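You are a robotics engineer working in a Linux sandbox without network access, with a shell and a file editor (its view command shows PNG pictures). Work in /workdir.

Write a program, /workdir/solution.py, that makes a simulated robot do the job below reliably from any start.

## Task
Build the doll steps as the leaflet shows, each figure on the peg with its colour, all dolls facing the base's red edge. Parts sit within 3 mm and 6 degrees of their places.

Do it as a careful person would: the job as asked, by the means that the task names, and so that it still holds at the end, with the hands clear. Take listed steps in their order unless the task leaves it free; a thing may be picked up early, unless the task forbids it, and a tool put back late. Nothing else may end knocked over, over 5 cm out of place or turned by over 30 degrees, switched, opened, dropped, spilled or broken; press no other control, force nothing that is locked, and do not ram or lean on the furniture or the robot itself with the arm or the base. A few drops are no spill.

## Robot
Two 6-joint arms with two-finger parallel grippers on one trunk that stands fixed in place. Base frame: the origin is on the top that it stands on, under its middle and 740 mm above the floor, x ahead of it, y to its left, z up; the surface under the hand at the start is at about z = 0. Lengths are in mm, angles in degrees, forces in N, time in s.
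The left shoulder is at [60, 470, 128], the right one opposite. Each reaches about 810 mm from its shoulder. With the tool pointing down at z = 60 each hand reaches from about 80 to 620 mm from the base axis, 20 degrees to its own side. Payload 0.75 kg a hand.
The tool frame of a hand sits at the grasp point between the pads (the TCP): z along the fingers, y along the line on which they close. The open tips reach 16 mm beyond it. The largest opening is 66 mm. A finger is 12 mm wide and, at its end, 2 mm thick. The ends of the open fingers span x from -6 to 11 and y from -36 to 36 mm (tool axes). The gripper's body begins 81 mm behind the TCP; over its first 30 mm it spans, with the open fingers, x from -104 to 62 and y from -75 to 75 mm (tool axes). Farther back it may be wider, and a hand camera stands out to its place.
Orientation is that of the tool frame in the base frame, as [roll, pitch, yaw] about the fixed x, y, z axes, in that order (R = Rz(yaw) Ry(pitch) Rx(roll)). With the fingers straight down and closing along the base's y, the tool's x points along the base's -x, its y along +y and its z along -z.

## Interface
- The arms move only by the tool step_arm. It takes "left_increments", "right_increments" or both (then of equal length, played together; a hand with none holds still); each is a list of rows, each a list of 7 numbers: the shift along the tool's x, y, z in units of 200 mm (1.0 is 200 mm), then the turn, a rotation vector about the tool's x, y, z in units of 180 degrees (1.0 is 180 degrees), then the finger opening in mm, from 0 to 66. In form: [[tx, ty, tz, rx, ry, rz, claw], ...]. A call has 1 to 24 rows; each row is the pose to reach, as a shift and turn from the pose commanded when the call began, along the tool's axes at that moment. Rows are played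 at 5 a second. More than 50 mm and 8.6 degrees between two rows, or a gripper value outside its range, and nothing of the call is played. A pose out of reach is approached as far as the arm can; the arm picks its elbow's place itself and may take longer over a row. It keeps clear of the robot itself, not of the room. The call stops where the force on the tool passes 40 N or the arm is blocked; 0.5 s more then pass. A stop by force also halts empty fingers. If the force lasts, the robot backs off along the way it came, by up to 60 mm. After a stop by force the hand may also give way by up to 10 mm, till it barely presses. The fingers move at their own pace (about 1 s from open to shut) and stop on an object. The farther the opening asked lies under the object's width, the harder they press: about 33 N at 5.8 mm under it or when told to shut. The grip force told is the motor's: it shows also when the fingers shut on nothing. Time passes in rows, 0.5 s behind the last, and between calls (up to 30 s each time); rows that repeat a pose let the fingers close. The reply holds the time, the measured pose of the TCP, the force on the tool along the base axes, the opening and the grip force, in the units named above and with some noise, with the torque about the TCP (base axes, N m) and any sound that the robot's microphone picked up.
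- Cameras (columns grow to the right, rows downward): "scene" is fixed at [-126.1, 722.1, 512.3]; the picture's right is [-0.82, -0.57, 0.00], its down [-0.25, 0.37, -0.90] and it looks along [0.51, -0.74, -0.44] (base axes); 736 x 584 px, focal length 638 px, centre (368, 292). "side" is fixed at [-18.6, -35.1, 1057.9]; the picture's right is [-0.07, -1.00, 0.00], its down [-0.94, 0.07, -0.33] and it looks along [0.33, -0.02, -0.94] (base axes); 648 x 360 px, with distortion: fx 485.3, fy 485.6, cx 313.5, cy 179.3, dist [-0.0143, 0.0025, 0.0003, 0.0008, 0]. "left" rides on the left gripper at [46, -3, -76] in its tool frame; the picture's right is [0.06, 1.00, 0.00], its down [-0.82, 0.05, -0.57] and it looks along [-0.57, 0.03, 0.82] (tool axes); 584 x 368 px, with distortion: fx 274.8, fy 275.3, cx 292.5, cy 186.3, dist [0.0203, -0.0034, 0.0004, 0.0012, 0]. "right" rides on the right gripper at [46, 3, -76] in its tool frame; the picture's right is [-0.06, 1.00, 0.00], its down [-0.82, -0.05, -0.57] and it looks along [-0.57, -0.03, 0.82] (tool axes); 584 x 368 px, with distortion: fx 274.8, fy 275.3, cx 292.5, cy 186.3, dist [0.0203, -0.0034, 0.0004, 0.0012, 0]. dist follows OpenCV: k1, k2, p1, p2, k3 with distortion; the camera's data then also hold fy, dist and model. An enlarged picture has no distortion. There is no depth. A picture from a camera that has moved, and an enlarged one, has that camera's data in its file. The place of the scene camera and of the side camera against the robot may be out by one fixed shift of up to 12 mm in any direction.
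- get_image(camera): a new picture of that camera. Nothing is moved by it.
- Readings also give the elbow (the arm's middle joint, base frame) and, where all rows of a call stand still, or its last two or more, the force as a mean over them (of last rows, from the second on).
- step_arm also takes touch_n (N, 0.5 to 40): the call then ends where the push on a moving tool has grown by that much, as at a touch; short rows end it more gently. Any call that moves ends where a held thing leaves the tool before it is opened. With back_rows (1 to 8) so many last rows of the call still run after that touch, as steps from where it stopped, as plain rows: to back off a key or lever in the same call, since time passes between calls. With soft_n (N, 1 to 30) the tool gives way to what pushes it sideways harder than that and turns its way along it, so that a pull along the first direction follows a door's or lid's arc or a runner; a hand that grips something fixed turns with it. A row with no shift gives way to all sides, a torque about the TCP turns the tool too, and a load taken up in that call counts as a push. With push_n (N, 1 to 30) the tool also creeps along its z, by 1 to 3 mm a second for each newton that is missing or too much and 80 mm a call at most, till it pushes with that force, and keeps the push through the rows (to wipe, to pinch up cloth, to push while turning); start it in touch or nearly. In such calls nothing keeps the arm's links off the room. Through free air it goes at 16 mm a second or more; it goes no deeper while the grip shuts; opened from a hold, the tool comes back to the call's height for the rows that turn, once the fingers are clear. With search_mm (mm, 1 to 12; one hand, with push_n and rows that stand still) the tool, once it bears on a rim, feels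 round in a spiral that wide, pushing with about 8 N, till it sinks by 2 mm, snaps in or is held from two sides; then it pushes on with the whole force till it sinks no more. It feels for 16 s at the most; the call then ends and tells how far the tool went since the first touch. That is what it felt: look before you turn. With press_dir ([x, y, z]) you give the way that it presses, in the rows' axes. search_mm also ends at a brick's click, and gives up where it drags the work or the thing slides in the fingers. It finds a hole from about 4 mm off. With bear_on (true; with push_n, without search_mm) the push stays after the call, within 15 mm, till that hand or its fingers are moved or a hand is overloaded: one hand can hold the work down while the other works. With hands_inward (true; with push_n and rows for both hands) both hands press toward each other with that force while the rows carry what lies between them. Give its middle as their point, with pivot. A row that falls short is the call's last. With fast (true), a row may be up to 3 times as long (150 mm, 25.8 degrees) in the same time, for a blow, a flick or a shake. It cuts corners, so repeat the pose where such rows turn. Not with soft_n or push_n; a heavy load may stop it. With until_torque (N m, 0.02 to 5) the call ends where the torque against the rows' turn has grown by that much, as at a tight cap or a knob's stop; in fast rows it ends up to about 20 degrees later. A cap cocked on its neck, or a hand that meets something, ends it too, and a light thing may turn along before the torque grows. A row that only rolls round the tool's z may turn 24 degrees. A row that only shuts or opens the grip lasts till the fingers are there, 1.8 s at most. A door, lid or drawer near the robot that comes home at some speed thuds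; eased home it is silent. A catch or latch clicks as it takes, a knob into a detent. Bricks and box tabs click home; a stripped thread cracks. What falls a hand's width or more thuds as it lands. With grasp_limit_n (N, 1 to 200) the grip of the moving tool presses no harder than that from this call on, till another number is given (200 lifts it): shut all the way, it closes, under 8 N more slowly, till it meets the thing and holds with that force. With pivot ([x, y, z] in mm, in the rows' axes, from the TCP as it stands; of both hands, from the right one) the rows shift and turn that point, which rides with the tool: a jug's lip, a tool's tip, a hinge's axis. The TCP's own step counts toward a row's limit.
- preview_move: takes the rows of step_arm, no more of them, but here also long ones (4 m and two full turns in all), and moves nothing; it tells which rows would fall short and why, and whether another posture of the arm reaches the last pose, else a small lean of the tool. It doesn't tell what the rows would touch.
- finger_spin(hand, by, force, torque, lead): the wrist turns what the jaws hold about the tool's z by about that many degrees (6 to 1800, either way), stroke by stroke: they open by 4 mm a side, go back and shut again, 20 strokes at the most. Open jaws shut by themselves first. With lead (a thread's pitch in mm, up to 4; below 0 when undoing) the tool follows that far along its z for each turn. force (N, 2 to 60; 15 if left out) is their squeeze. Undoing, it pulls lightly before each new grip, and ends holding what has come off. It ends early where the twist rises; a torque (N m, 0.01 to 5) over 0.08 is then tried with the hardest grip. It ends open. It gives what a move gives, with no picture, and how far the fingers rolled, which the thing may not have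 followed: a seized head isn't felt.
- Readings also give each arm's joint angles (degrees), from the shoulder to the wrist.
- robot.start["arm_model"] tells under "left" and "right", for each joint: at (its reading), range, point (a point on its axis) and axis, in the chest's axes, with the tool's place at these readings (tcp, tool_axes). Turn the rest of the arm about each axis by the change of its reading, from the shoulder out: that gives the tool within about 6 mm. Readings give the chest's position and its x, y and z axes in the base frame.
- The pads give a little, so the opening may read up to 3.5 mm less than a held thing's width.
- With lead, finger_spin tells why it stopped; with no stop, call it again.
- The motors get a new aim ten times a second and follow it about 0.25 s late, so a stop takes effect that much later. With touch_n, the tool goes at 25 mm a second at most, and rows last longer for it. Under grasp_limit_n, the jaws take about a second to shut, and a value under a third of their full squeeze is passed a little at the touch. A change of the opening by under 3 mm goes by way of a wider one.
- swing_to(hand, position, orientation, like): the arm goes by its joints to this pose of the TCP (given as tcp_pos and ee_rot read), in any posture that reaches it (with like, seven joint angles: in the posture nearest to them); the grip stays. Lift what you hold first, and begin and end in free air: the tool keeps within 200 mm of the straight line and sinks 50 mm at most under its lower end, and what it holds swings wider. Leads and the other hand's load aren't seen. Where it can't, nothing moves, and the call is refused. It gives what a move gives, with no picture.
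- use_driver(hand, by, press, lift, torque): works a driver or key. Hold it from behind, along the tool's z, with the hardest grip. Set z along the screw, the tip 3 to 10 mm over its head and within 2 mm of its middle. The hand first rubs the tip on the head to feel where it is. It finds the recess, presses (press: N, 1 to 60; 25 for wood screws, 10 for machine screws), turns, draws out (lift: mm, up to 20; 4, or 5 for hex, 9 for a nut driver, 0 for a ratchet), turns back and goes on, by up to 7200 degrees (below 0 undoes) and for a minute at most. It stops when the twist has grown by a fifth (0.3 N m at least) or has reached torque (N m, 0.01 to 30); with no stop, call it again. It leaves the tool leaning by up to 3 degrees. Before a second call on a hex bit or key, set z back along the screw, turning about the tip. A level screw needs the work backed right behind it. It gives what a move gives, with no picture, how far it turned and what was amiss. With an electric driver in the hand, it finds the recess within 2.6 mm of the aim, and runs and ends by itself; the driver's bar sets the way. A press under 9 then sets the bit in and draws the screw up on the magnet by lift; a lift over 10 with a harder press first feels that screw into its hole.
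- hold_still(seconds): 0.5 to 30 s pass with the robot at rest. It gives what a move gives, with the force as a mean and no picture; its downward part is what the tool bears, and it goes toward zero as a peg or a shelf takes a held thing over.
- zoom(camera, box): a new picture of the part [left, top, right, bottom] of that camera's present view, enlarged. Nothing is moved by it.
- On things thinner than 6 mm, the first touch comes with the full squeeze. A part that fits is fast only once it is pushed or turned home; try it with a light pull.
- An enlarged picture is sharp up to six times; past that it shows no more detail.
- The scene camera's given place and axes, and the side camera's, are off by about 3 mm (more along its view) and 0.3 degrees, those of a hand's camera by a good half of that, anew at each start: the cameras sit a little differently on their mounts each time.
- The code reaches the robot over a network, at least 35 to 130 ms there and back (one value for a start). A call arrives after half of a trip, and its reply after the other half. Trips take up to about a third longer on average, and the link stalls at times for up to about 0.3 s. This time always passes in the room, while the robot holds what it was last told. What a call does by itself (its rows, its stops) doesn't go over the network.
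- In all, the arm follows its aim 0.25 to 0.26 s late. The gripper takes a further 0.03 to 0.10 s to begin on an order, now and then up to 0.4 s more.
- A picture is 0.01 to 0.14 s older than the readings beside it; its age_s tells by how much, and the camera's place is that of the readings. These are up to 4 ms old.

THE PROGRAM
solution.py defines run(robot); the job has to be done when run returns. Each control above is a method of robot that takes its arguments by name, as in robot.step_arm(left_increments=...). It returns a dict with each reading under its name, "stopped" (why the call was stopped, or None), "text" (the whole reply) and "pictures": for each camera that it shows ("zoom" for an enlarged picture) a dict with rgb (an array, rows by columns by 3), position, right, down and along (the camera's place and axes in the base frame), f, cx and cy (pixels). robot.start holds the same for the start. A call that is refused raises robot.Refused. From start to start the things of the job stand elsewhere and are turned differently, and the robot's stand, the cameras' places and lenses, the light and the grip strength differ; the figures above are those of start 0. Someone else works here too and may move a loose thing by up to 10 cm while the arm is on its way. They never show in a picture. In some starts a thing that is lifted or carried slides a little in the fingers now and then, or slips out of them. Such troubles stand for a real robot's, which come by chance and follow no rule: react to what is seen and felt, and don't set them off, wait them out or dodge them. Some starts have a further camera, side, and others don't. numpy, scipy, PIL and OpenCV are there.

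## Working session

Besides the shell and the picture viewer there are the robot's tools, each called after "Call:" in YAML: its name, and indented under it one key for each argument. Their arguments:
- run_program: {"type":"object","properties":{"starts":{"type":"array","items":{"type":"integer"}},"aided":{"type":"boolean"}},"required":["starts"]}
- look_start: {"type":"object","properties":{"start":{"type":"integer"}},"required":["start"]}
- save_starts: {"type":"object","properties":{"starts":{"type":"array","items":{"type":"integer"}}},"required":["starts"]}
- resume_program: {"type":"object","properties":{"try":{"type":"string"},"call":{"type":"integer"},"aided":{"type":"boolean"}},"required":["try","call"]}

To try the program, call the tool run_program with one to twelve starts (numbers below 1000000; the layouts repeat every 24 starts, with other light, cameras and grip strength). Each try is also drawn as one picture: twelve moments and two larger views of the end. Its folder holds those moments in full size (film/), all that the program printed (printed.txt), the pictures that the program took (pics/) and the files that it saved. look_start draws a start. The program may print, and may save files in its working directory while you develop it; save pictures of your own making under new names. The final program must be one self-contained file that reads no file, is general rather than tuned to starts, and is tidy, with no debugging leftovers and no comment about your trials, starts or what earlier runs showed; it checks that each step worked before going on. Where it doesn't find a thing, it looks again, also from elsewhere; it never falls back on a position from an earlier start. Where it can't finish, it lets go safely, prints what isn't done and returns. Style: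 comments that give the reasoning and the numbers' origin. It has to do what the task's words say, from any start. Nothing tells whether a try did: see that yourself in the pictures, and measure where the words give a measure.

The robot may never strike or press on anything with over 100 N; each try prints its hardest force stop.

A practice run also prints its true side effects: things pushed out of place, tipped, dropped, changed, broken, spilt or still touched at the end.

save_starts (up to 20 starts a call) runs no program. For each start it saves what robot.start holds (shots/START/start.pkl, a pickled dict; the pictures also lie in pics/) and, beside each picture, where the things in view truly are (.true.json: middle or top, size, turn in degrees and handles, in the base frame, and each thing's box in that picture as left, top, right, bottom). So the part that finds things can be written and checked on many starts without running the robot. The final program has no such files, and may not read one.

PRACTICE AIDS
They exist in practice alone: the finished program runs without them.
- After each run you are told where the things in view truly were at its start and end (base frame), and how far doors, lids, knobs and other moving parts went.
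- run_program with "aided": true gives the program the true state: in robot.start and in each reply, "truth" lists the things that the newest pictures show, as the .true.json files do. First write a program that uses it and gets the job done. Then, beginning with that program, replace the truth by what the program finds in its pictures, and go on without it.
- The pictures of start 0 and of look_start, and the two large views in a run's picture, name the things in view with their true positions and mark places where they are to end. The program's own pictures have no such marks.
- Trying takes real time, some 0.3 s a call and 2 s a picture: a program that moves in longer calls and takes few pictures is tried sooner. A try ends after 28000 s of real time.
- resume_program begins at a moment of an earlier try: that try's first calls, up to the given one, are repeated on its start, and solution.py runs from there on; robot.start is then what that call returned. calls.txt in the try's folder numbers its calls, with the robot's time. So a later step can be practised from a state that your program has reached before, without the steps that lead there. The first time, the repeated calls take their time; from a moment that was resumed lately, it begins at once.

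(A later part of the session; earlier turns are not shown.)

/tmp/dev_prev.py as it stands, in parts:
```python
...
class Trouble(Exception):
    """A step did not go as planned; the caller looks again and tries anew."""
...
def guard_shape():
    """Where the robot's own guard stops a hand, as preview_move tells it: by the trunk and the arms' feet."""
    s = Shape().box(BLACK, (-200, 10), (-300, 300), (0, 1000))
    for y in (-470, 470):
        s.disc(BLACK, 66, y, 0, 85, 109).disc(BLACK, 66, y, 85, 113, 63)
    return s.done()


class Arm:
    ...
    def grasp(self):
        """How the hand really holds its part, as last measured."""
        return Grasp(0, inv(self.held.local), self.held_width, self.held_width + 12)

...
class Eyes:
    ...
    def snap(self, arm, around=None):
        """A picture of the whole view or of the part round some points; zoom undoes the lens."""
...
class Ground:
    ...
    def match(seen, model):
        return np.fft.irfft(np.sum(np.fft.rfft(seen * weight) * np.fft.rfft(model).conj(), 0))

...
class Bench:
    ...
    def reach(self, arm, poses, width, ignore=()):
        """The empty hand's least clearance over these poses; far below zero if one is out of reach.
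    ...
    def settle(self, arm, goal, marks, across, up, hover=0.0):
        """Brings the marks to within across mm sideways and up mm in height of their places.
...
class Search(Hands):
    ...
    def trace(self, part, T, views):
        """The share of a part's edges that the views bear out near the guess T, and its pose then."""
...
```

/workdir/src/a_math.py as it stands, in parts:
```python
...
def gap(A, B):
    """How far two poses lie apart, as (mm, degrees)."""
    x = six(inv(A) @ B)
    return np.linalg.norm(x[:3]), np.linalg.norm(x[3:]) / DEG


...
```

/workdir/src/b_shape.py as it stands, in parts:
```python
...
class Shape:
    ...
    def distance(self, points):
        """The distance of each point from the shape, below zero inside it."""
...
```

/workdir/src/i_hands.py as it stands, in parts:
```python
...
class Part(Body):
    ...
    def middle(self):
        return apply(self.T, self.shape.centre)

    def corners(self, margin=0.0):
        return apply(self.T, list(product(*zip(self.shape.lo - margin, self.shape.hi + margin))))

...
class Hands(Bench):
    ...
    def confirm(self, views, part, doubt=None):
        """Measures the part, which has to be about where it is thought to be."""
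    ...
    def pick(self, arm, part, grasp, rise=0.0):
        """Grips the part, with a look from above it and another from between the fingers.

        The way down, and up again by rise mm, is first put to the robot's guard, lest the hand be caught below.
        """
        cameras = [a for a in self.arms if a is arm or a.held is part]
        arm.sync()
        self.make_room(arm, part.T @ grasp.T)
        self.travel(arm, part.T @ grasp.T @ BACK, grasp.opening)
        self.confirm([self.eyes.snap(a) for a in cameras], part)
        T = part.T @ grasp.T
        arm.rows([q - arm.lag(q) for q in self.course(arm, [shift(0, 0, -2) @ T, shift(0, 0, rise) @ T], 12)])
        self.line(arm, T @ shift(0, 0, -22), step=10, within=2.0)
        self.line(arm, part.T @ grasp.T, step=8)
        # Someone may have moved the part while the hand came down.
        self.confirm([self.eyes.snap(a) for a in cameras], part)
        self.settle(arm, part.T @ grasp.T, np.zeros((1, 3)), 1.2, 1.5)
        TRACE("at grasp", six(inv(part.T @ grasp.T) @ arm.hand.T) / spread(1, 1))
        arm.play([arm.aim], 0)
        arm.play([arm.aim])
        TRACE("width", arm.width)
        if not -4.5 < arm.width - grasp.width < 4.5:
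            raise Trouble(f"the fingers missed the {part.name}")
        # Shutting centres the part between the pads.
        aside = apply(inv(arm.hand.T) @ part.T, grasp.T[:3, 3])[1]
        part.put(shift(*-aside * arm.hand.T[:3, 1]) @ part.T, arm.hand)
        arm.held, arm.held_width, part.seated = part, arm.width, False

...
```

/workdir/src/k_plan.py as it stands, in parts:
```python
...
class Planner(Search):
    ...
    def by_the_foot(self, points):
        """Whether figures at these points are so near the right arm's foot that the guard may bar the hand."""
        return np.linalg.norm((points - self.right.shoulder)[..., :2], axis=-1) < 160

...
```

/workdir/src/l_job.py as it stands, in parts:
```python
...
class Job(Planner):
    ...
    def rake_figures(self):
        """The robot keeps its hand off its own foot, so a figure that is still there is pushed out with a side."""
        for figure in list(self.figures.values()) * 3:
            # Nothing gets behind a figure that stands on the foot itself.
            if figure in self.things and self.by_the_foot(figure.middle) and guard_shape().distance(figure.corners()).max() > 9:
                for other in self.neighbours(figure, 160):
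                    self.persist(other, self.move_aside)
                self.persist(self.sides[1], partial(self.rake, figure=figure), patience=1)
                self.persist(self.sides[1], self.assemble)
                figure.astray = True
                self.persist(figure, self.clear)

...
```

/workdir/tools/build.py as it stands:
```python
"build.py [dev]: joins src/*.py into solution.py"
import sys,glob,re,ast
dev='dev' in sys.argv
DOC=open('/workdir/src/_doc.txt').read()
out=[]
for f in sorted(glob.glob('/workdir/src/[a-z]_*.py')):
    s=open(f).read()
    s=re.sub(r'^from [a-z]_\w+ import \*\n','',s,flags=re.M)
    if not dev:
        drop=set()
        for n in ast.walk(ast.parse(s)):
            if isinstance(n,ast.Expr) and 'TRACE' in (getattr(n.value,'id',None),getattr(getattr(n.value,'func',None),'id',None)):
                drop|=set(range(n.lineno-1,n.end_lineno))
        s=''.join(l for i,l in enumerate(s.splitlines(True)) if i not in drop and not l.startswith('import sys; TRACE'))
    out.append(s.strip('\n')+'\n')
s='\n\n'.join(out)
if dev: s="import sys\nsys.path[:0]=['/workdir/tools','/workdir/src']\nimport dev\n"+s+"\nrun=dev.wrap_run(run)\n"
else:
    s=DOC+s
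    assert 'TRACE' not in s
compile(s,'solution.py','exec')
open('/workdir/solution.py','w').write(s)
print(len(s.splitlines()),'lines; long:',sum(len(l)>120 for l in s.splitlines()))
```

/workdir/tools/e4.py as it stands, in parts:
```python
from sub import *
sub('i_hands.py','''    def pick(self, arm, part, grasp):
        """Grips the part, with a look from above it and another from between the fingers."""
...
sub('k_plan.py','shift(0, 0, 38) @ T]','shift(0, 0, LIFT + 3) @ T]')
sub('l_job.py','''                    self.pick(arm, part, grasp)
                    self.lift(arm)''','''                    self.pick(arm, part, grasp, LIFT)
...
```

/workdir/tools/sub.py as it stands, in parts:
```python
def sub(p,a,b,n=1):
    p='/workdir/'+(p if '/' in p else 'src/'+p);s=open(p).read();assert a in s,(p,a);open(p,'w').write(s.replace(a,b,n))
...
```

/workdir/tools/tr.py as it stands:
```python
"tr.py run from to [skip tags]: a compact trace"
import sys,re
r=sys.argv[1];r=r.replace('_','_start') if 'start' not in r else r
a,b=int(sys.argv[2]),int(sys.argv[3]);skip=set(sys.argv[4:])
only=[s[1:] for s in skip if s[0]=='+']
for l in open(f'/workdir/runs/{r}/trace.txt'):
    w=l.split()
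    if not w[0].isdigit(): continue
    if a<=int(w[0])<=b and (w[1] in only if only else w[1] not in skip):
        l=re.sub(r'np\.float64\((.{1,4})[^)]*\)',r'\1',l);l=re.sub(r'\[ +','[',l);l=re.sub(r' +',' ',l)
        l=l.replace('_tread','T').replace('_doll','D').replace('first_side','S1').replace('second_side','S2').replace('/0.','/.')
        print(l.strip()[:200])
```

```bash
cd /workdir/tools; python3 tr.py 025_76 1925 2030 | cut -c1-260; echo; python3 tr.py 025_79 872 1060 | grep -v SHORT| cut -c1-200
```

```text
1925 fit #217 r 0.89 tray:188/.84 S1:10/.60 redT:390/.98 arch:127/.83 redD:154/.83
1925 facing red doll -1.61 5.87 0.56
1925 check red doll [-0.17 -0.75 0.34 -0. 0. 0.39] 1.50
1926 face right 0 [30, 230]
1933 fit #218 r 0.88 tray:185/.92
1934 face right 135 [45, 230]
1943 fit #219 r 0.67 tray:166/.70 S1:13/.92 greenT:24/.46 base:37/.73
1944 found orange doll [378.86 -404.05 11.83] 0.91 0.43 [377.41 -403.25 13.54] 100.43
1944 face right 165 [30, 140]
1949 fit #220 r 0.60 tray:66/.83 orangeD:78/.47
1951 fit #221 r 0.55 tray:104/.79 orangeD:200/.45
1951 facing orange doll -40.24 29.62 0.00
1951 check orange doll [206.4 -321.48 -88.42 85.01 53.9 -12.06] 29.62
1953 take orange doll right [-0. -5.3 33.82 -89.35 89.35 53.68] -0.50
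1968 fit #222 r 0.79 tray:150/.97 orangeD:76/.55
1970 line right [-0.39 -0.67 -0.76] [0.04 -0.06 0.07 -0.31 -0.28 0.04] [1. -0.3 1.9]
1970 settle 0 [-0.2 -0.72] -0.80
1971 line right [0.37 -0.23 -0.48] [0.03 0.11 -0.11 -0.13 -0.06 0.29] [1. -0.6 1.5]
1972 widened 0.74 0.87
1972 fit #223 r 0.87 tray:114/.98 orangeD:109/.83
1972 settle 0 [-11.68 4.46] -3.60
1974 SHORT right [-0.55 -2.52 -0.87 1.43 0.04 3.46] [-18.89 15.09 133.97 65.36 62.25 38.33] time: 979.0 | left_tcp_pos: [233.3, 172.2, 203.6] | left_ee_rot: [-173.3, 61.2, 141.8] | left_contact_force:
1975 TROUBLE orange doll the right arm stopped in row 3 (right hand): the force on the tool passed its limit at 43 N (the readings are from after the stop); the commanded pose is now the measured one
1979 line left [-0.49 -0.91 -1.49] [0.02 0.15 0.27 0.48 -0.51 -0.32] [0.9 -3.9 0.4]
1982 line right [-0.4 -0.39 -1.16] [-0.17 0.22 0.14 0.17 -0.02 -0.5 ] [-1. -0.2 -3. ]
1983 face right -30 [0, 140]
1989 fit #224 r 0.60 tray:54/.98 orangeD:90/.43
1989 fit #225 r 0.60 tray:52/.98 orangeD:92/.46
1989 fit #226 r 0.63 tray:53/1.00 orangeD:94/.49
1991 fit #227 r 0.45 tray:79/1.00 orangeD:190/.24
1991 fit #228 r 0.95 tray:105/1.00 orangeD:158/.97
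1991 fit #229 r 0.95 tray:105/1.00 orangeD:158/.97
1991 facing orange doll 132.45 21.53 0.00
1992 face right 0 [30, 230]
1996 fit #230 r 0.87 tray:161/.93
1997 face right -120 [30, 230]
2003 fit #231 r 0.67 tray:114/.73
2005 found orange doll [385.2 -418.88 11.83] 0.79 0.75 [385.45 -414.53 11.8 ] 98.92
2005 face right -30 [30, 140]
2011 fit #232 r 0.81 tray:61/.72 orangeD:71/1.00
2012 fit #233 r 0.79 tray:19/1.00 orangeD:203/.81
2012 facing orange doll -55.17 3.09 0.07
2012 check orange doll [224.52 -324.38 -92.22 85.66 53.55 -34.71] 3.09
2014 take orange doll right [-0. -9.46 38.39 -96.18 96.18 46.91] 0.00
2024 fit #234 r 0.88 tray:116/.89 orangeD:76/.99
2026 line right [-0.04 -1.28 0.56] [-0.24 -0.07 -0.09 -0.25 0.17 -0.16] [1.2 -0.9 2. ]
2026 settle 0 [-0.28 -1.18] 0.60
2028 line right [0.48 -0.88 0.25] [-0.05 -0.07 -0.12 -0.24 -0.08 0.24] [0.7 -0.7 1.5]
2029 fit #235 r 0.90 tray:103/1.00 orangeD:106/.90
2029 settle 0 [-0.41 0.56] 0.20
2029 at grasp [0.42 0.7 0.23 -0.1 -1.39 0.11]

872 TROUBLE pot no hand reaches the pot
878 line left [-0.54 -0.96 -0.6 ] [-0.12 0.23 -0.1 0.27 0.1 -0.49] [0.3 -6.2 -1.7]
879 face right -15 [15, 230]
885 fit #82 r 0.85 tray:56/1.00
886 face right 120 [0, 290]
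892 fit #83 r 0.85 tray:304/.87 S1:21/.62 base:59/.95
893 found red doll [267.1 -501.51 11.19] 1.01 0.66 [265.02 -501.05 11.83] 98.47
894 face right 150 [0, 180]
898 fit #84 r 0.87 tray:106/.92 redD:75/.91
900 fit #85 r 0.71 tray:31/.77 redD:196/.73
900 facing red doll -106.76 2.99 0.08
902 take red doll right [-0. -7.09 36.54 -96.18 96.18 46.91] -0.50
916 fit #86 r 0.72 tray:49/.49 redD:88/.93
918 line right [-0.02 -1.65 -0.56] [-0.2 0.36 -0.32 -0.24 0.18 -0.12] [0.4 -0.6 1.6]
918 settle 0 [0.25 -1.89] -0.60
920 line right [0.71 -0.43 -0.13] [0.01 0.34 -0.32 -0.03 0.26 -0.05] [0.4 -1. 1.6]
922 fit #87 r 0.70 tray:63/.46 redD:130/.88
922 settle 0 [1.37 -0.46] -0.90
923 settle 1 [-0.11 0.23] -0.40
923 at grasp [-0. -0.25 0.53 0.15 0.42 0.05]
925 width 25.50
925 TROUBLE red doll the fingers missed the red doll
930 line left [1.3 -0.5 -1.1] [0.13 0.17 0.16 0.47 -0.19 -0.48] [-1. -6.4 -1.7]
934 line right [0.78 -0.51 -0.1 ] [0.17 0.21 -0.32 -0.14 0.13 0.14] [0.6 1.4 -2.9]
934 face right -15 [0, 140]
939 fit #88 r 0.87 tray:42/.95 redD:82/.94
940 fit #89 r 0.71 redD:224/.74
941 facing red doll 73.99 3.16 0.20
941 face right -30 [0, 230]
945 fit #90 r 0.87 tray:65/1.00
945 face right 120 [0, 290]
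951 fit #91 r 0.85 tray:303/.86 S1:20/.70 base:63/.97
953 found red doll [265.81 -502.32 11.19] 1.22 0.65 [264.36 -501.15 10.91] 97.82
953 face right 150 [0, 180]
957 fit #92 r 0.85 tray:108/.90 redD:76/.89
959 fit #93 r 0.70 tray:31/.77 redD:196/.73
959 facing red doll -106.92 3.03 0.08
961 take red doll right [-0. -7.09 36.54 -96.18 96.18 46.91] -0.50
975 fit #94 r 0.78 tray:46/.61 redD:87/.97
977 line right [-0.29 0.12 1.15] [-0.1 -0.25 0.07 0.04 0.18 0.05] [0.2 -0.7 1.8]
977 settle 0 [-0.83 0.59] 1.20
978 line right [0.14 -0.1 0.31] [-0.1 0. -0.01 0.09 0.09 -0.08] [0.7 -0.8 2.2]
980 fit #95 r 0.71 tray:62/.53 redD:129/.84
980 settle 0 [0.43 0.45] 0.00
980 at grasp [0.31 0.45 0.3 -0.11 0.62 0.03]
982 width 25.60
982 TROUBLE red doll the fingers missed the red doll
987 line left [1.19 0.66 -0.27] [0.13 -0.03 0.13 0.05 0.03 -0.13] [-0.1 0.5 -2.4]
990 line right [-0.79 0.02 0.18] [0.05 -0.21 0.1 -0.24 -0.05 0.12] [0.9 0.9 -3.3]
991 face right -15 [0, 140]
996 fit #96 r 0.84 tray:40/.97 redD:83/.88
997 fit #97 r 0.80 redD:195/.84
997 facing red doll 73.81 3.17 0.20
998 face right -30 [0, 230]
1001 fit #98 r 0.87 tray:66/1.00
1002 face right 120 [0, 290]
1008 fit #99 r 0.85 tray:303/.87 S1:21/.67 base:63/.97
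1009 found red doll [265.59 -503.2 14.87] 1.11 0.68 [264.64 -501.02 13.18] 97.61
1009 face right 150 [0, 180]
1013 fit #100 r 0.82 tray:107/.86 redD:76/.88
1015 fit #101 r 0.71 tray:33/.76 redD:193/.74
1015 facing red doll -106.73 3.02 0.08
1017 take red doll right [-0. -7.09 36.54 -96.18 96.18 46.91] -0.50
1027 fit #102 r 0.76 tray:44/.61 redD:86/.93
1029 line right [-0.5 -0.24 -0.44] [-0.09 -0.09 0.15 -0.05 -0.21 0.01] [0.1 -0.8 2.4]
1029 settle 0 [-0.35 -0.37] -0.40
1030 line right [0.16 -0.88 -0.13] [-0.16 0.08 -0.1 -0.04 0.02 -0.02] [0.2 -0.7 2. ]
1032 fit #103 r 0.69 tray:61/.52 redD:129/.83
1032 settle 0 [0.76 -0.96] -0.40
1033 settle 1 [0.42 -0.72] -0.60
1033 at grasp [-0.73 0.06 0.07 -0.03 0.28 0.2 ]
1035 width 19.20
1038 line right [0.87 -1.39 -0.15] [-0.01 -0.07 -0.17 -0.14 -0.21 0.27] [1.1 -0.2 -4.3]
1039 widened 0.35 0.59
1039 fit #104 r 0.59 tray:85/.82 redD:114/.46
1040 widened 0.56 0.82
1040 fit #105 r 0.82 tray:98/.92 redD:158/.81
1040 facing red doll 82.76 3.00 0.05
1041 aside red doll [340. -265. 18.] -83.79 1.00
1052 fit #106 r 0.76 tray:73/.52 redD:118/.97
1054 line right [0.75 0.22 -0.87] [-0.06 0.18 -0.13 -0.05 -0.08 -0.17] [-1.4 -3.9 2.2]
1054 settle 0 [0.89 0.42] -0.90
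1056 line right [0.93 -0.13 1.62] [-0.06 -0.16 -0.05 -0.21 0.1 0.13] [0.4 0.7 7.2]
1058 line right [-0.89 0.31 -1.15] [0.14 0.16 0.07 0.01 -0. 0.16] [-2.2 -3.8 1.1]
1060 fit #107 r 0.86 tray:185/.84 redD:92/.99
1060 face right -90 [15, 140]
```

```bash
cd /workdir/tools; python3 show.py 3 0.9 025_76:219,220,221,222,223,228 025_79:85,86,87,89,103,105; cat ../src/j_search.py
```

```text
from i_hands import *

# Hand poses (x, y, z, heading, tilt) whose pictures together show the table as far as the arms reach.
OVERVIEW = {"left": [(250, 310, 300, 15, -15), (370, 130, 270, -45, 0), (260, 50, 300, 30, -15),
                     (310, 460, 300, -120, -15), (290, 520, 300, -105, -15)],
            "right": [(310, -120, 270, 60, 0), (170, -190, 270, 0, -15), (230, -270, 300, 0, -15),
                      (400, -420, 300, 60, -15), (360, -460, 300, 105, -15), (350, -540, 300, 120, -15),
                      (320, -540, 270, 15, -15)]}
# Places beyond that, to which a figure may roll.
OUTSKIRTS = np.array([(130, -760), (330, -760), (540, -720), (60, -220), (60, 220), (620, -420)])
# The ways a part can lie: turns about its x and y, and how far each may vary (degrees).
RESTS = {"base": [(0, 0, 0, 0)], "tread": [(0, 0, 0, 0), (0, 0, 6, 4), (180, 0, 6, 4)],
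         "side": [(0, 0, 0, 0), (0, 90, 5, 6), (0, -90, 5, 6)], "arch": [(0, 0, 0, 0), (90, 0, 8, 4)],
         "doll": [(0, 0, 0, 0), (98, 0, 0, 0), (80, 0, 12, 0)], "pot": [(0, 0, 0, 0), (104, 0, 0, 0), (80, 0, 12, 0)]}


class Search(Hands):
    """Finding the tray and the parts, at the start and whenever one has gone astray."""

    def __init__(self, robot):
        super().__init__(robot)
        self.base = Part("base", "base", base_shape())
        self.sides = [Part(name, "side", side_shape()) for name in ("first side", "second side")]
        self.treads = [Part(name, "tread", tread_shape(*colours)) for name, colours in TREADS.items()]
        self.arch = Part("arch", "arch", arch_shape())
        self.figures = {paint: Part("pot", "pot", pot_shape()) if paint == GREY else
                        Part(name + " doll", "doll", doll_shape(paint)) for name, paint in FIGURES.items()}
        self.racked = [*self.sides, *self.treads, self.arch]

    def still(self, view):
        """Frees a view from its hand, so that it stays true when the arm moves on."""
        view.hand = Body("past hand", None, view.hand.T)
        return view

    def overview(self, calibrated=True, raised=0):
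        views = []
        for arm in self.arms:
            self.park(self.other(arm))
            for x, y, z, heading, tilt in OVERVIEW[arm.name]:
                for higher in (raised, raised + 50):
                    try:
                        self.travel(arm, down((x, y, z + higher), heading, tilt), OPEN)
                    except NoWay:
                        continue
                    view = self.eyes.snap(arm)
                    if calibrated:
                        self.measure([view])
                    views.append(self.still(view))
                    break
        return views

    def balance(self, arm, views):
        """Sets a camera's colours by the grey felt. Whatever the camera's cast, the common tints in view
        are those of grey things and of wood, and grey is the colder."""
        rgb = np.vstack([cv2.blur(v.rgb, (5, 5))[::3, ::3][v.free[::3, ::3]] for v in views])
        rgb = rgb[np.all((rgb > 25) & (rgb < 235), 1)]
        tint = np.log(rgb[:, ::2] / rgb[:, 1:2])
        some = self.rng.choice(tint, 2000)
        crowd = np.sum(cdist(some, some) < 0.05, 1)
        mode = min(some[crowd > crowd.max() / 4], key=lambda t: t[0] - t[1])
        for _ in range(4):
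            near = np.linalg.norm(tint - mode, axis=1) < 0.1
            mode = np.median(tint[near], 0)
        # The pale wall and the leaflet share that tint; the felt is the darker third.
        gain = (110 / np.percentile(rgb[near, 1], 33) / np.exp([mode[0], 0, mode[1]])).astype(np.float32)
        self.eyes.gain[arm] *= gain
        for view in views:
            view.brighten(gain)

    def find_tray(self, views):
        """The three coloured treads in their rack give the tray away; its edges then fix the arms.

        Tells whether it was found, that is, in at least a third of each camera's views.
        """
        treads = Shape()
        for name, (paint, _) in TREADS.items():
            treads.box(paint, (-124, 124), (-26, 26), (0, TREAD_TOP), shift(*RACKS[name]))
        treads.done()
        ground = Ground([Body("rack", slab_shape((0, 800), (-700, 700), treads.lo[2]), np.eye(4))])
        guesses = [best_poses(treads, RESTS["base"], [Evidence(v, [self.room], True)], ground, count=1)[0]
                   for v in views]
        order = np.argsort([-score for _, score in guesses])
        self.tray.local = guesses[order[0]][0]
        self.things = [self.tray, *self.racked]
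        for part in self.racked:
            part.local, part.parent = shift(*RACKS[part.name]), self.tray
        # The first round teaches the filter; the others place each view with all that it has learnt.
        left = [views[k] for k in order]
        for last in (False, False, True):
            for view in views if last else list(left):
                view.hand.local = self.eyes.predict(view, self.eyes.state)
                result = self.eyes.locate([view], {}, self.things, self.things, learn=not last)
                TRACE("fit", [view], result)
                if not last and result.found > 0.5:
                    left.remove(view)
        return all(3 * sum(v.arm is arm for v in left) <= 2 * sum(v.arm is arm for v in views) for arm in self.arms)

    def find_leaflet(self, views):
        """The leaflet leans somewhere along the tray's back edge, where it is in the hands' way."""
        leaflet, tries = Body("leaflet", leaflet_shape(), np.eye(4), self.tray), []
        for x in range(-300, 301, 40):
            leaflet.local = shift(x, 212, 0) @ pose(rot_x(-30 * DEG))
            doubt = leaflet.doubt(self.tray.T @ shift(x, 212, 0), (20, 6, 0), (2, 0, 3))
            tries.append((fit(views, {leaflet: doubt}, [leaflet], [leaflet, *self.things]).score, leaflet.local))
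        TRACE("leaflet", np.array([t[0] for t in tries]).round())
        leaflet.local = max(tries, key=lambda t: t[0])[1]
        self.things.append(leaflet)

    def ground(self):
        """What a part can rest on; nothing stays on top of the arch or of a figure."""
        return Ground([self.room] + [b for b in self.things
                                     if not (isinstance(b, Part) and (b.figure or b is self.arch))])

    def find(self, parts, views, near=None):
        """Searches the views for parts whose places are unknown, and adds those found to the things."""
        ground = self.ground()
        evidence = [Evidence(v, [self.room, *self.things], not parts[0].figure) for v in views]

        def search(part):
            return best_poses(part.shape, RESTS[part.kind], evidence, ground, near)

        # The surest is settled first, and its pixels then speak for no other.
        for part in sorted(parts, key=lambda p: -search(p)[0][1]) if parts[1:] else parts:
            guesses = search(part)
            first = apply(guesses[0][0], part.shape.centre)
            # Figures have one shape and colours of their own, so a strong score settles a figure's place.
            sure = part.figure and guesses[0][1] > 0.8
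            traced = [(score, *self.trace(part, T, views)) for T, score in guesses
                      if score > 0.1 and not (sure and np.linalg.norm(apply(T, part.shape.centre) - first) > 45)]
            # Colours alone can mistake a part's ends, or one wood for another, so the edges have most of the say.
            _, support, T = max(traced, key=lambda t: (t[0] + 0.2) * t[1] ** 3, default=(0, 0, None))
            TRACE("found", part.name, first, guesses[0][1], support,
                  *(() if T is None else (apply(T, part.shape.centre), np.arccos(T[2, 2].clip(-1, 1)) / DEG)))
            if sure or support > 0.45:
                part.put(T, self.tray)
                part.seated, part.yaw_doubt = False, np.pi * (part.kind == "doll")
                self.things.append(part)
                for e in evidence:
                    e.explain(part)

    def trace(self, part, T, views):
        """The share of a part's edges that the views bear out near the guess T, and its pose then."""
        body = Part(part.name, part.kind, part.shape)
        body.local = T
        lean = 0 if part is self.base or part.figure and body.upright else 3
        for mm, degrees in ((3, 6), (1.5, 3)) if part.figure else ((12, 6), (3, 2)):
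            doubt = body.level_doubt(mm, degrees, lean * (0.4 if part.figure else 2), lean)
            result = fit(views, {body: doubt}, [body], [body, *self.things])
        return result.support[body] * result.seen[body] / (result.seen[body] + 30), body.T

    def take_stock(self):
        """Finds everything. Till then, the hands keep above 150 mm, the height of the racked parts."""
        for raised in (0, 35):
            self.things, self.fog = [], [Body("fog", slab_shape((150, 700), (-660, 660), 150), np.eye(4))]
            views = self.overview(False, raised)
            for arm in self.arms:
                self.eyes.seat_camera(arm, [v for v in views if v.arm is arm])
                self.balance(arm, [v for v in views if v.arm is arm])
            if self.find_tray(views):
                break
        else:
            raise Trouble("the tray was not found")
        self.fog = []
        self.find_leaflet(views)
        fit(views, {p: p.level_doubt(1.5, 0.7) for p in self.racked}, self.racked, self.things)
        self.find([self.base], views)
        if self.base not in self.things:
            # What has not been found may still be in the way.
            self.fog = [Body("fog", slab_shape((150, 700), (-660, 660), 90), np.eye(4))]
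            views += self.overview(raised=20)
            self.fog = []
            self.find([self.base], views)
        if self.base not in self.things:
            raise Trouble("the base was not found")
        self.find(list(self.figures.values()), views, (self.tray.T[:3, 3], 680))

    def look(self, points, distances, prefer=None, ignore=(), swap=False):
        """Brings a camera to bear on the points: the right one, unless they lie far to the left."""
        for arm in self.arms if (points[:, 1].mean() > 130) != swap else self.arms[::-1]:
            for _ in range(2):
                try:
                    return arm, self.face(arm, points, distances, (0, 15, 30, 45), prefer, ignore)
                except NoWay:
                    self.park(self.other(arm))
        raise NoWay("there is no place to look from")

    def look_round(self, part, place, count):
        """Searches the ground round a place for a lost part, from so many sides at the most; gives the views."""
        place, views, headings = np.r_[place, self.ground().under(place) + 20], [], []
        # A part is moved by 100 mm at the most; one that falls mostly stays as near.
        wide = 100 + part.shape.radius
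        ring = place + [(r * np.cos(a), r * np.sin(a), 0) for r in (20, 0.6 * wide) for a in np.arange(6) * 60 * DEG]
        fog = Body("fog", Shape().disc(WOOD, *place[:2], 0, place[2] + part.shape.hi[2], wide).done(), np.eye(4))
        for k in range(count):
            self.fog = [fog]
            try:
                arm, heading = self.look(ring, (230, 290, 350, 420), swap=k == 2,
                                         prefer=lambda h: sum(4 * np.exp(-abs(wrap(h - old))) for old in headings))
            except NoWay:
                continue
            finally:
                self.fog = []
            headings.append(heading)
            view = self.eyes.snap(arm)
            self.measure([view])
            views.append(self.still(view))
            if len(views) > 1:
                self.find([part], views, (place, wide + 60))
                if part in self.things:
                    break
        return views

    def seek(self, part):
        """Finds a part anew: round its last place, failing that on the whole table, and then beyond."""
        before, riders = part.middle, [b for b in self.things if b.rides_on(part)]
        self.things = [b for b in self.things if b not in riders]
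        try:
            views = self.look_round(part, before[:2], 4 if riders else 0)
            if part not in self.things:
                self.find([part], views + self.overview())
            for place in sorted(OUTSKIRTS, key=lambda p: np.linalg.norm(p - before[:2])):
                if part.figure and part not in self.things:
                    self.look_round(part, place, 2)
        finally:
            self.things += [b for b in riders if b is not part]
        if part not in self.things:
            raise Trouble(f"the {part.name} is not to be seen")
        # If it has not moved after all, its edges merely show badly in this light.
        if np.linalg.norm(part.middle - before) < 8 and part.upright:
            part.share = 0.35

    def inspect(self, part):
        """A close look at a part, from the front if it is a doll whose heading is known."""
        front = yaw_of(part.T) + np.pi / 2
        known = part.kind == "doll" and part.upright and part.yaw_doubt < 45 * DEG
        arm, _ = self.look(part.corners(-3), (140, 180, 230) if part.figure else (260, 320),
                           (lambda h: abs(wrap(h - front))) if known else None, [part])
        self.confirm([self.eyes.snap(arm)], part)
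        if part.figure:
            self.read_face(arm, part)
```

View /workdir/view/a.png

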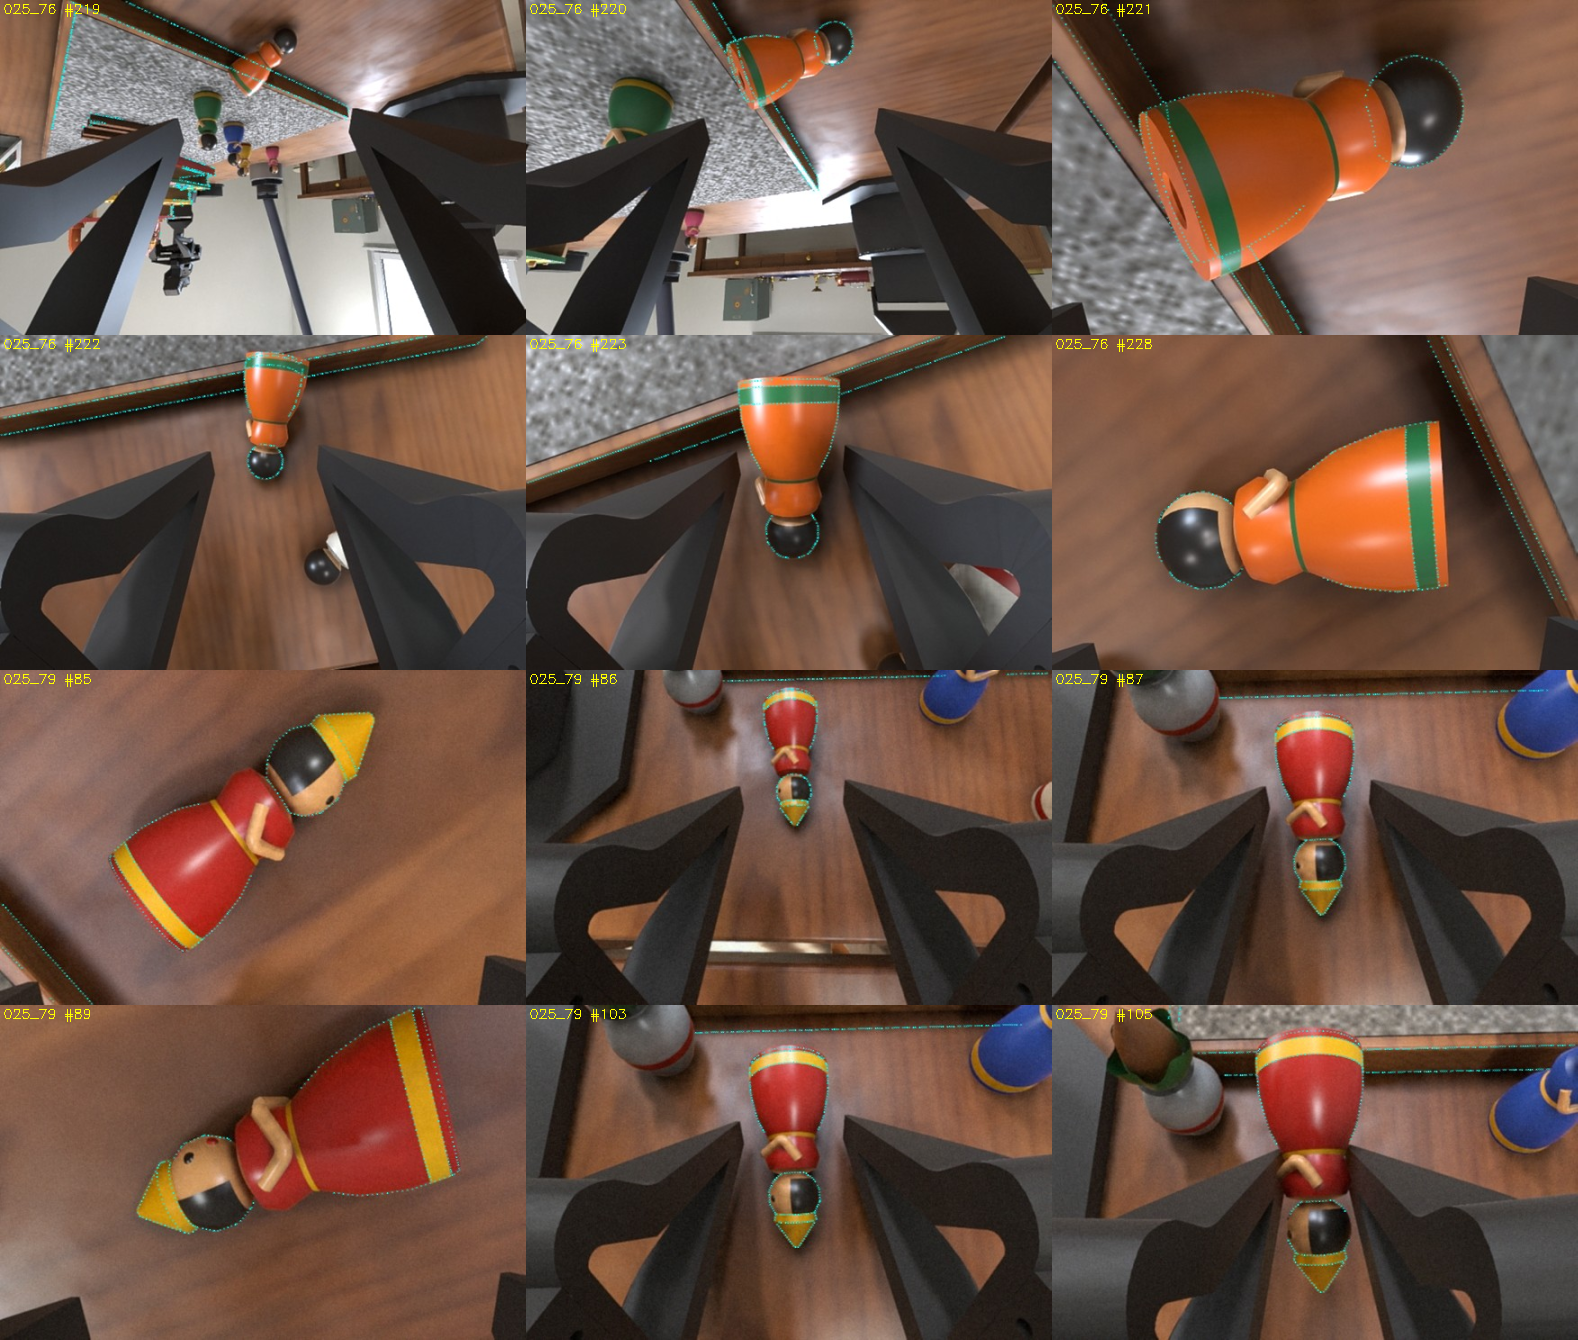

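```bash
cd /workdir; python3 - <<'E'
import glob,re,collections
import numpy as np
D=collections.defaultdict(list)
for f in sorted(glob.glob('runs/02[0-5]*/trace.txt')):
    cur=None
    for l in open(f):
        m=re.match(r'\s*\d+ take (.*) (left|right) \[(.*)\]',l)
        if m:
            v=np.array(m[3].split(),float);k=m[1].split()[-1]
            cur=(k,'stand' if abs(v[1])<0.1 or k not in('doll','pot') else 'lying', 'hem' if k=='doll' and v[2]<24 else '')
        if ' stroke ' in l: cur=('base',)
        m=re.match(r'\s*\d+ width (.*)',l)
        if m and cur: D[cur].append(float(m[1]));cur=None
for k,v in D.items():
    v=np.sort(v);print(k,len(v),v[:6],np.median(v),v[-9:])
E
```

```text
('doll', 'stand', '') 408 [16.8 18.7 18.8 18.8 18.8 18.9] 19.1 [19.4 19.4 19.4 19.4 19.4 19.4 19.4 19.4 19.4]
('base',) 35 [ 0.  10.6 10.6 10.7 10.8 10.8] 10.8 [10.9 10.9 10.9 10.9 10.9 10.9 10.9 11.  11. ]
('side', 'stand', '') 93 [7.9 7.9 7.9 7.9 7.9 7.9] 8.1 [35.  35.  35.  35.  35.1 35.1 35.3 35.3 53.2]
('tread', 'stand', '') 110 [ 6.7  6.7 50.9 50.9 50.9 50.9] 51.1 [51.6 51.7 51.7 51.7 51.7 51.8 51.8 51.8 51.8]
('arch', 'stand', '') 35 [6.8 6.8 7.  7.  7.  7. ] 7.1 [ 7.2  7.2  7.2  7.2  7.3  7.3 17.9 18.2 18.2]
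('pot', 'stand', '') 39 [31.3 31.5 31.5 31.6 31.6 31.6] 31.9 [32.1 32.1 32.1 32.2 32.2 32.2 32.2 32.2 32.3]
('doll', 'lying', '') 66 [16.8 17.1 17.1 17.2 17.6 17.9] 19.4 [24.4 24.4 24.4 24.7 24.7 24.8 25.1 25.5 25.6]
('pot', 'lying', '') 8 [29.1 30.3 32.2 32.2 32.4 32.5] 32.3 [29.1 30.3 32.2 32.2 32.4 32.5 32.7 32.7]
```

```bash
cd /workdir/tools; python3 - <<'E'
from sub import *
sub('i_hands.py','''        self.confirm([self.eyes.snap(a) for a in cameras], part)
        self.settle(arm, part.T @ grasp.T, np.zeros((1, 3)), 1.2, 1.5)
''','''        self.confirm([self.eyes.snap(a) for a in cameras], part)
        if gap(T, part.T @ grasp.T)[0] > 6 and self.reach(arm, [part.T @ grasp.T], grasp.opening, [part]) < -1:
            raise Trouble(f"the {part.name} lies otherwise than it seemed")
        self.settle(arm, part.T @ grasp.T, np.zeros((1, 3)), 1.2, 1.5)
''')
sub('i_hands.py','''        if not -4.5 < arm.width - grasp.width < 4.5:
''','''        # A doll's folded arms add up to 5 mm to its waist; the thinnest hold on any part reads 7 mm.
        if abs(arm.width - grasp.width) > 5.5:
''')
sub('l_job.py','''            # Nothing gets behind a figure that stands on the foot itself.
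            if figure in self.things and self.by_the_foot(figure.middle) and guard_shape().distance(figure.corners()).max() > 9:
''','''            # Nothing gets behind a figure that is on the foot itself.
            beside = guard_shape().distance(figure.middle[None])[0] > 0
            if figure in self.things and beside and self.by_the_foot(figure.middle):
''')
E
sed -n 80,130p ../src/b_shape.py; (python3 dry2.py 7 & python3 dry2.py 20; wait)
```

```text
        """Edge points and their directions, with the cones' outlines as seen from the eye."""
        x, y, z0, z1, r0, r1 = self.cone
        points, along = [self.points], [self.along]
        slope = (r1 - r0) / (z1 - z0)
        cosine = (r0 + slope * (eye[2] - z0)) / (np.hypot(eye[0] - x, eye[1] - y) + 1e-9)
        length = np.hypot(z1 - z0, r1 - r0)
        for i in np.flatnonzero((abs(cosine) < 1) & (length > 0.9)):
            n = int(length[i] + 0.63)
            t = (np.arange(n)[:, None] + 0.5) / n
            for sign in (1, -1):
                a = np.arctan2(eye[1] - y[i], eye[0] - x[i]) + sign * np.arccos(cosine[i])
                p = np.array([x[i] + r0[i] * np.cos(a), y[i] + r0[i] * np.sin(a), z0[i]])
                q = np.array([x[i] + r1[i] * np.cos(a), y[i] + r1[i] * np.sin(a), z1[i]])
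                points.append(p + t * (q - p))
                along.append(np.tile((q - p) / length[i], (n, 1)))
        return np.vstack(points), np.vstack(along)

    def cast(self, eye, rays):
        """Where rays from the eye first hit: distance (inf if not), paint, surface normal."""
        hits, rows = [], np.arange(len(rays))
        with np.errstate(divide="ignore", invalid="ignore"):
            if self.boxes:
                o = np.einsum("mji,mj->im", self.R, eye - self.middle)
                d = [rays @ self.R[:, :, k].T + 1e-12 for k in range(3)]
                enter = [(-np.sign(d[k]) * self.half[:, k] - o[k]) / d[k] for k in range(3)]
                leave = [enter[k] + 2 * self.half[:, k] / abs(d[k]) for k in range(3)]
                t = np.maximum(np.maximum(enter[0], enter[1]), enter[2])
                hits.append(np.where((t > 0) & (t <= np.minimum(np.minimum(leave[0], leave[1]), leave[2])),
                                     t, np.inf))
            if self.cones:
                x, y, z0, z1, r0, r1 = self.cone
                slope = (r1 - r0) / (z1 - z0)
                ox, oy, radius = eye[0] - x, eye[1] - y, r0 + slope * (eye[2] - z0)
                dx, dy, dz = rays[:, :1], rays[:, 1:2], rays[:, 2:] + 1e-12
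                a = dx * dx + dy * dy - (slope * dz) ** 2
                b = ox * dx + oy * dy - radius * slope * dz
                wall = (-b - np.sqrt(b * b - a * (ox * ox + oy * oy - radius * radius))) / a
                z = eye[2] + wall * dz
                wall = np.where((z >= z0) & (z <= z1) & (wall > 0), wall, np.inf)
                lid = (np.where(dz < 0, z1, z0) - eye[2]) / dz
                inside = (ox + lid * dx) ** 2 + (oy + lid * dy) ** 2 <= np.where(dz < 0, r1, r0) ** 2
                lid = np.where(inside & (lid > 0), lid, np.inf)
                hits.append(np.minimum(wall, lid))
        hits = np.hstack(hits)
        first = hits.argmin(1)
        t = hits[rows, first]
        normal = np.zeros((len(rays), 3))
        i = np.flatnonzero(np.isfinite(t) & (first < len(self.boxes)))
        if len(i):
            normal[i] = self.R[first[i], :, np.argmax([e[i, first[i]] for e in enter], 0)]
        i = np.flatnonzero(np.isfinite(t) & (first >= len(self.boxes)))
Trying again, as no hand reaches the red doll.
Trying again, as no hand reaches the red doll.
Trying again, as no hand reaches the red doll.
Trying again, as no hand reaches the red doll.
Trying again, as no hand reaches the red doll.
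Trying again, as no hand reaches the red doll.
Trying again, as no hand reaches the red doll.
Trying again, as no hand reaches the red doll.
20 59s rows 2517 missing ['red doll'] !no hand reaches the red doll !no hand reaches the red doll bla1.8>(385,-520) ora2.2>(280,-235) whi0.0>(130,-145) Bl40/40 fir0.0 ~22 sec0.0 ~22 !no hand reaches the red doll !no hand reaches the red doll greL0.5 yelL0.0 redL0.0 arcL0.0 bla0.0 pot0.0 !no hand reaches the red doll !no hand reaches the red doll ora0.0 gre0.2 pur0.2 ~22 whi0.0 pin0.0 blu0.0 ~22 yel0.0>(235,-190) yel0.0 ~22 !no hand reaches the red doll !no hand reaches the red doll
Trying again, as no hand reaches the pot.
Trying again, as no hand reaches the pot.
Trying again, as no hand reaches the pot.
Trying again, as no hand reaches the pot.
7 78s rows 3121 missing [] !no hand reaches the pot !no hand reaches the pot whi0.2>(265,-220) pur0.8>(415,-520) Br15/15 fir0.0 ~22 sec0.0 !no hand reaches the pot !no hand reaches the pot red1.9>(353,-233 lying) pin1.1 ~22>(220,-145) blu0.0>(415,-295) sec0.0 SWEEP pot [ 203. -451.   30.] [ 241.23 -387.53   23.  ] -52 [ 67.07 -87.19   0.  ] ~11 ~22 greL0.5 yelL0.0 redL0.0 arcL0.0 bla0.0 pot0.0 ~11 red-0.5>(325,-280) red0.0 ~22 ~22 ora0.0 ~11 ~22 gre0.5 ~22 pur0.0 ~22 ~22 whi0.0 pin0.0 blu0.0 ~22 yel0.0 ~22
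```

```bash
cd /workdir; python3 tools/build.py
```

```text
2556 lines; long: 0
```

Call:
run_program:
  starts: [103,96]

```text
start 103: the program ran to its end; ended at 1212 s after 1401 calls; force stops 0; side effects: none; picture: runs/031_start103/film.png
truly, at the start (base frame, mm): grooved base middle [329.0, -2.0, 28.0], turned -90.0 degrees; stepped side middle [421.0, -187.0, 78.0], turned -90.0 degrees; stepped side middle [421.0, -242.0, 78.0], turned -90.0 degrees; green tread middle [395.0, 293.0, 35.0], turned -90.0 degrees; yellow doll middle [389.0, -382.0, 48.0], turned 134.0 degrees; blue doll middle [356.0, -459.0, 30.0], turned 40.0 degrees; pink doll middle [131.0, -316.0, 30.0], turned -32.0 degrees; white doll middle [203.0, 68.0, 48.0], turned -68.0 degrees; yellow tread middle [227.0, 293.0, 35.0], turned -90.0 degrees; purple doll middle [467.0, -57.0, 48.0], turned -171.0 degrees; green doll middle [127.0, -139.0, 30.0], turned 171.0 degrees; orange doll middle [160.0, -198.0, 30.0], turned -44.0 degrees; red tread middle [311.0, 293.0, 35.0], turned -90.0 degrees; red doll middle [263.0, -504.0, 11.0], turned 153.0 degrees; toy water pot middle [203.0, -451.0, 30.0], turned -125.0 degrees; black doll middle [533.0, -290.0, 35.0], turned -161.0 degrees
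truly, at the end (base frame, mm): grooved base middle [318.0, -2.0, 28.0], turned -33.0 degrees; stepped side middle [224.0, 59.0, 89.0], turned -33.0 degrees; stepped side middle [413.0, -62.0, 89.0], turned -33.0 degrees; green tread middle [290.0, -47.0, 73.0], turned -33.0 degrees; yellow doll middle [216.0, -6.0, 103.0], turned -33.0 degrees; blue doll middle [264.0, -36.0, 103.0], turned -33.0 degrees; pink doll middle [311.0, -66.0, 103.0], turned -33.0 degrees; white doll middle [358.0, -96.0, 103.0], turned -33.0 degrees; yellow tread middle [319.0, -2.0, 109.0], turned -33.0 degrees; purple doll middle [260.0, 29.0, 139.0], turned -32.0 degrees; green doll middle [315.0, -7.0, 139.0], turned -32.0 degrees; orange doll middle [371.0, -42.0, 139.0], turned -33.0 degrees; red tread middle [348.0, 45.0, 145.0], turned -33.0 degrees; red doll middle [290.0, 75.0, 179.0], turned -34.0 degrees; toy water pot middle [345.0, 39.0, 175.0], turned -140.0 degrees; black doll middle [400.0, 4.0, 180.0], turned -34.0 degrees
Trying again, as no hand reaches the pot.
Trying again, as no hand reaches the pot.
Trying again, as no hand reaches the pot.
Trying again, as no hand reaches the pot.
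The doll steps are built.

start 96: the program ran to its end; ended at 1291 s after 1448 calls; force stops 0; side effects: none; picture: runs/031_start96/film.png
truly, at the start (base frame, mm): grooved base middle [342.0, 3.0, 28.0], turned -91.0 degrees; stepped side middle [433.0, -183.0, 78.0], turned -91.0 degrees; stepped side middle [432.0, -238.0, 78.0], turned -91.0 degrees; green tread middle [411.0, 298.0, 35.0], turned -91.0 degrees; yellow doll middle [185.0, 59.0, 30.0], turned 30.0 degrees; blue doll middle [248.0, -283.0, 48.0], turned -171.0 degrees; pink doll middle [464.0, -418.0, 48.0], turned -118.0 degrees; white doll middle [148.0, -77.0, 30.0], turned 142.0 degrees; yellow tread middle [243.0, 299.0, 35.0], turned -91.0 degrees; purple doll middle [318.0, -422.0, 48.0], turned -26.0 degrees; green doll middle [157.0, -197.0, 12.0], turned 64.0 degrees; orange doll middle [509.0, 26.0, 48.0], turned -141.0 degrees; red tread middle [327.0, 298.0, 35.0], turned -91.0 degrees; red doll middle [187.0, -462.0, 35.0], turned -176.0 degrees; toy water pot middle [124.0, -231.0, 13.0], turned -96.0 degrees; black doll middle [130.0, -149.0, 35.0], turned 120.0 degrees
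truly, at the end (base frame, mm): grooved base middle [332.0, 3.0, 28.0], turned -32.0 degrees; stepped side middle [237.0, 63.0, 89.0], turned -32.0 degrees; stepped side middle [427.0, -57.0, 89.0], turned -32.0 degrees; green tread middle [304.0, -43.0, 73.0], turned -32.0 degrees; yellow doll middle [230.0, -3.0, 103.0], turned -33.0 degrees; blue doll middle [277.0, -32.0, 103.0], turned -33.0 degrees; pink doll middle [324.0, -62.0, 103.0], turned -33.0 degrees; white doll middle [372.0, -92.0, 103.0], turned -32.0 degrees; yellow tread middle [332.0, 3.0, 109.0], turned -32.0 degrees; purple doll middle [273.0, 34.0, 139.0], turned -33.0 degrees; green doll middle [329.0, -1.0, 139.0], turned -33.0 degrees; orange doll middle [385.0, -37.0, 139.0], turned -33.0 degrees; red tread middle [360.0, 49.0, 145.0], turned -32.0 degrees; red doll middle [301.0, 79.0, 179.0], turned -33.0 degrees; toy water pot middle [357.0, 44.0, 175.0], turned 177.0 degrees; black doll middle [413.0, 9.0, 180.0], turned -32.0 degrees
Trying again, as the pot is not where it was.
Trying again, as the pot is not where it was.
Trying again, as the blue doll is not where it was.
The doll steps are built.
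```

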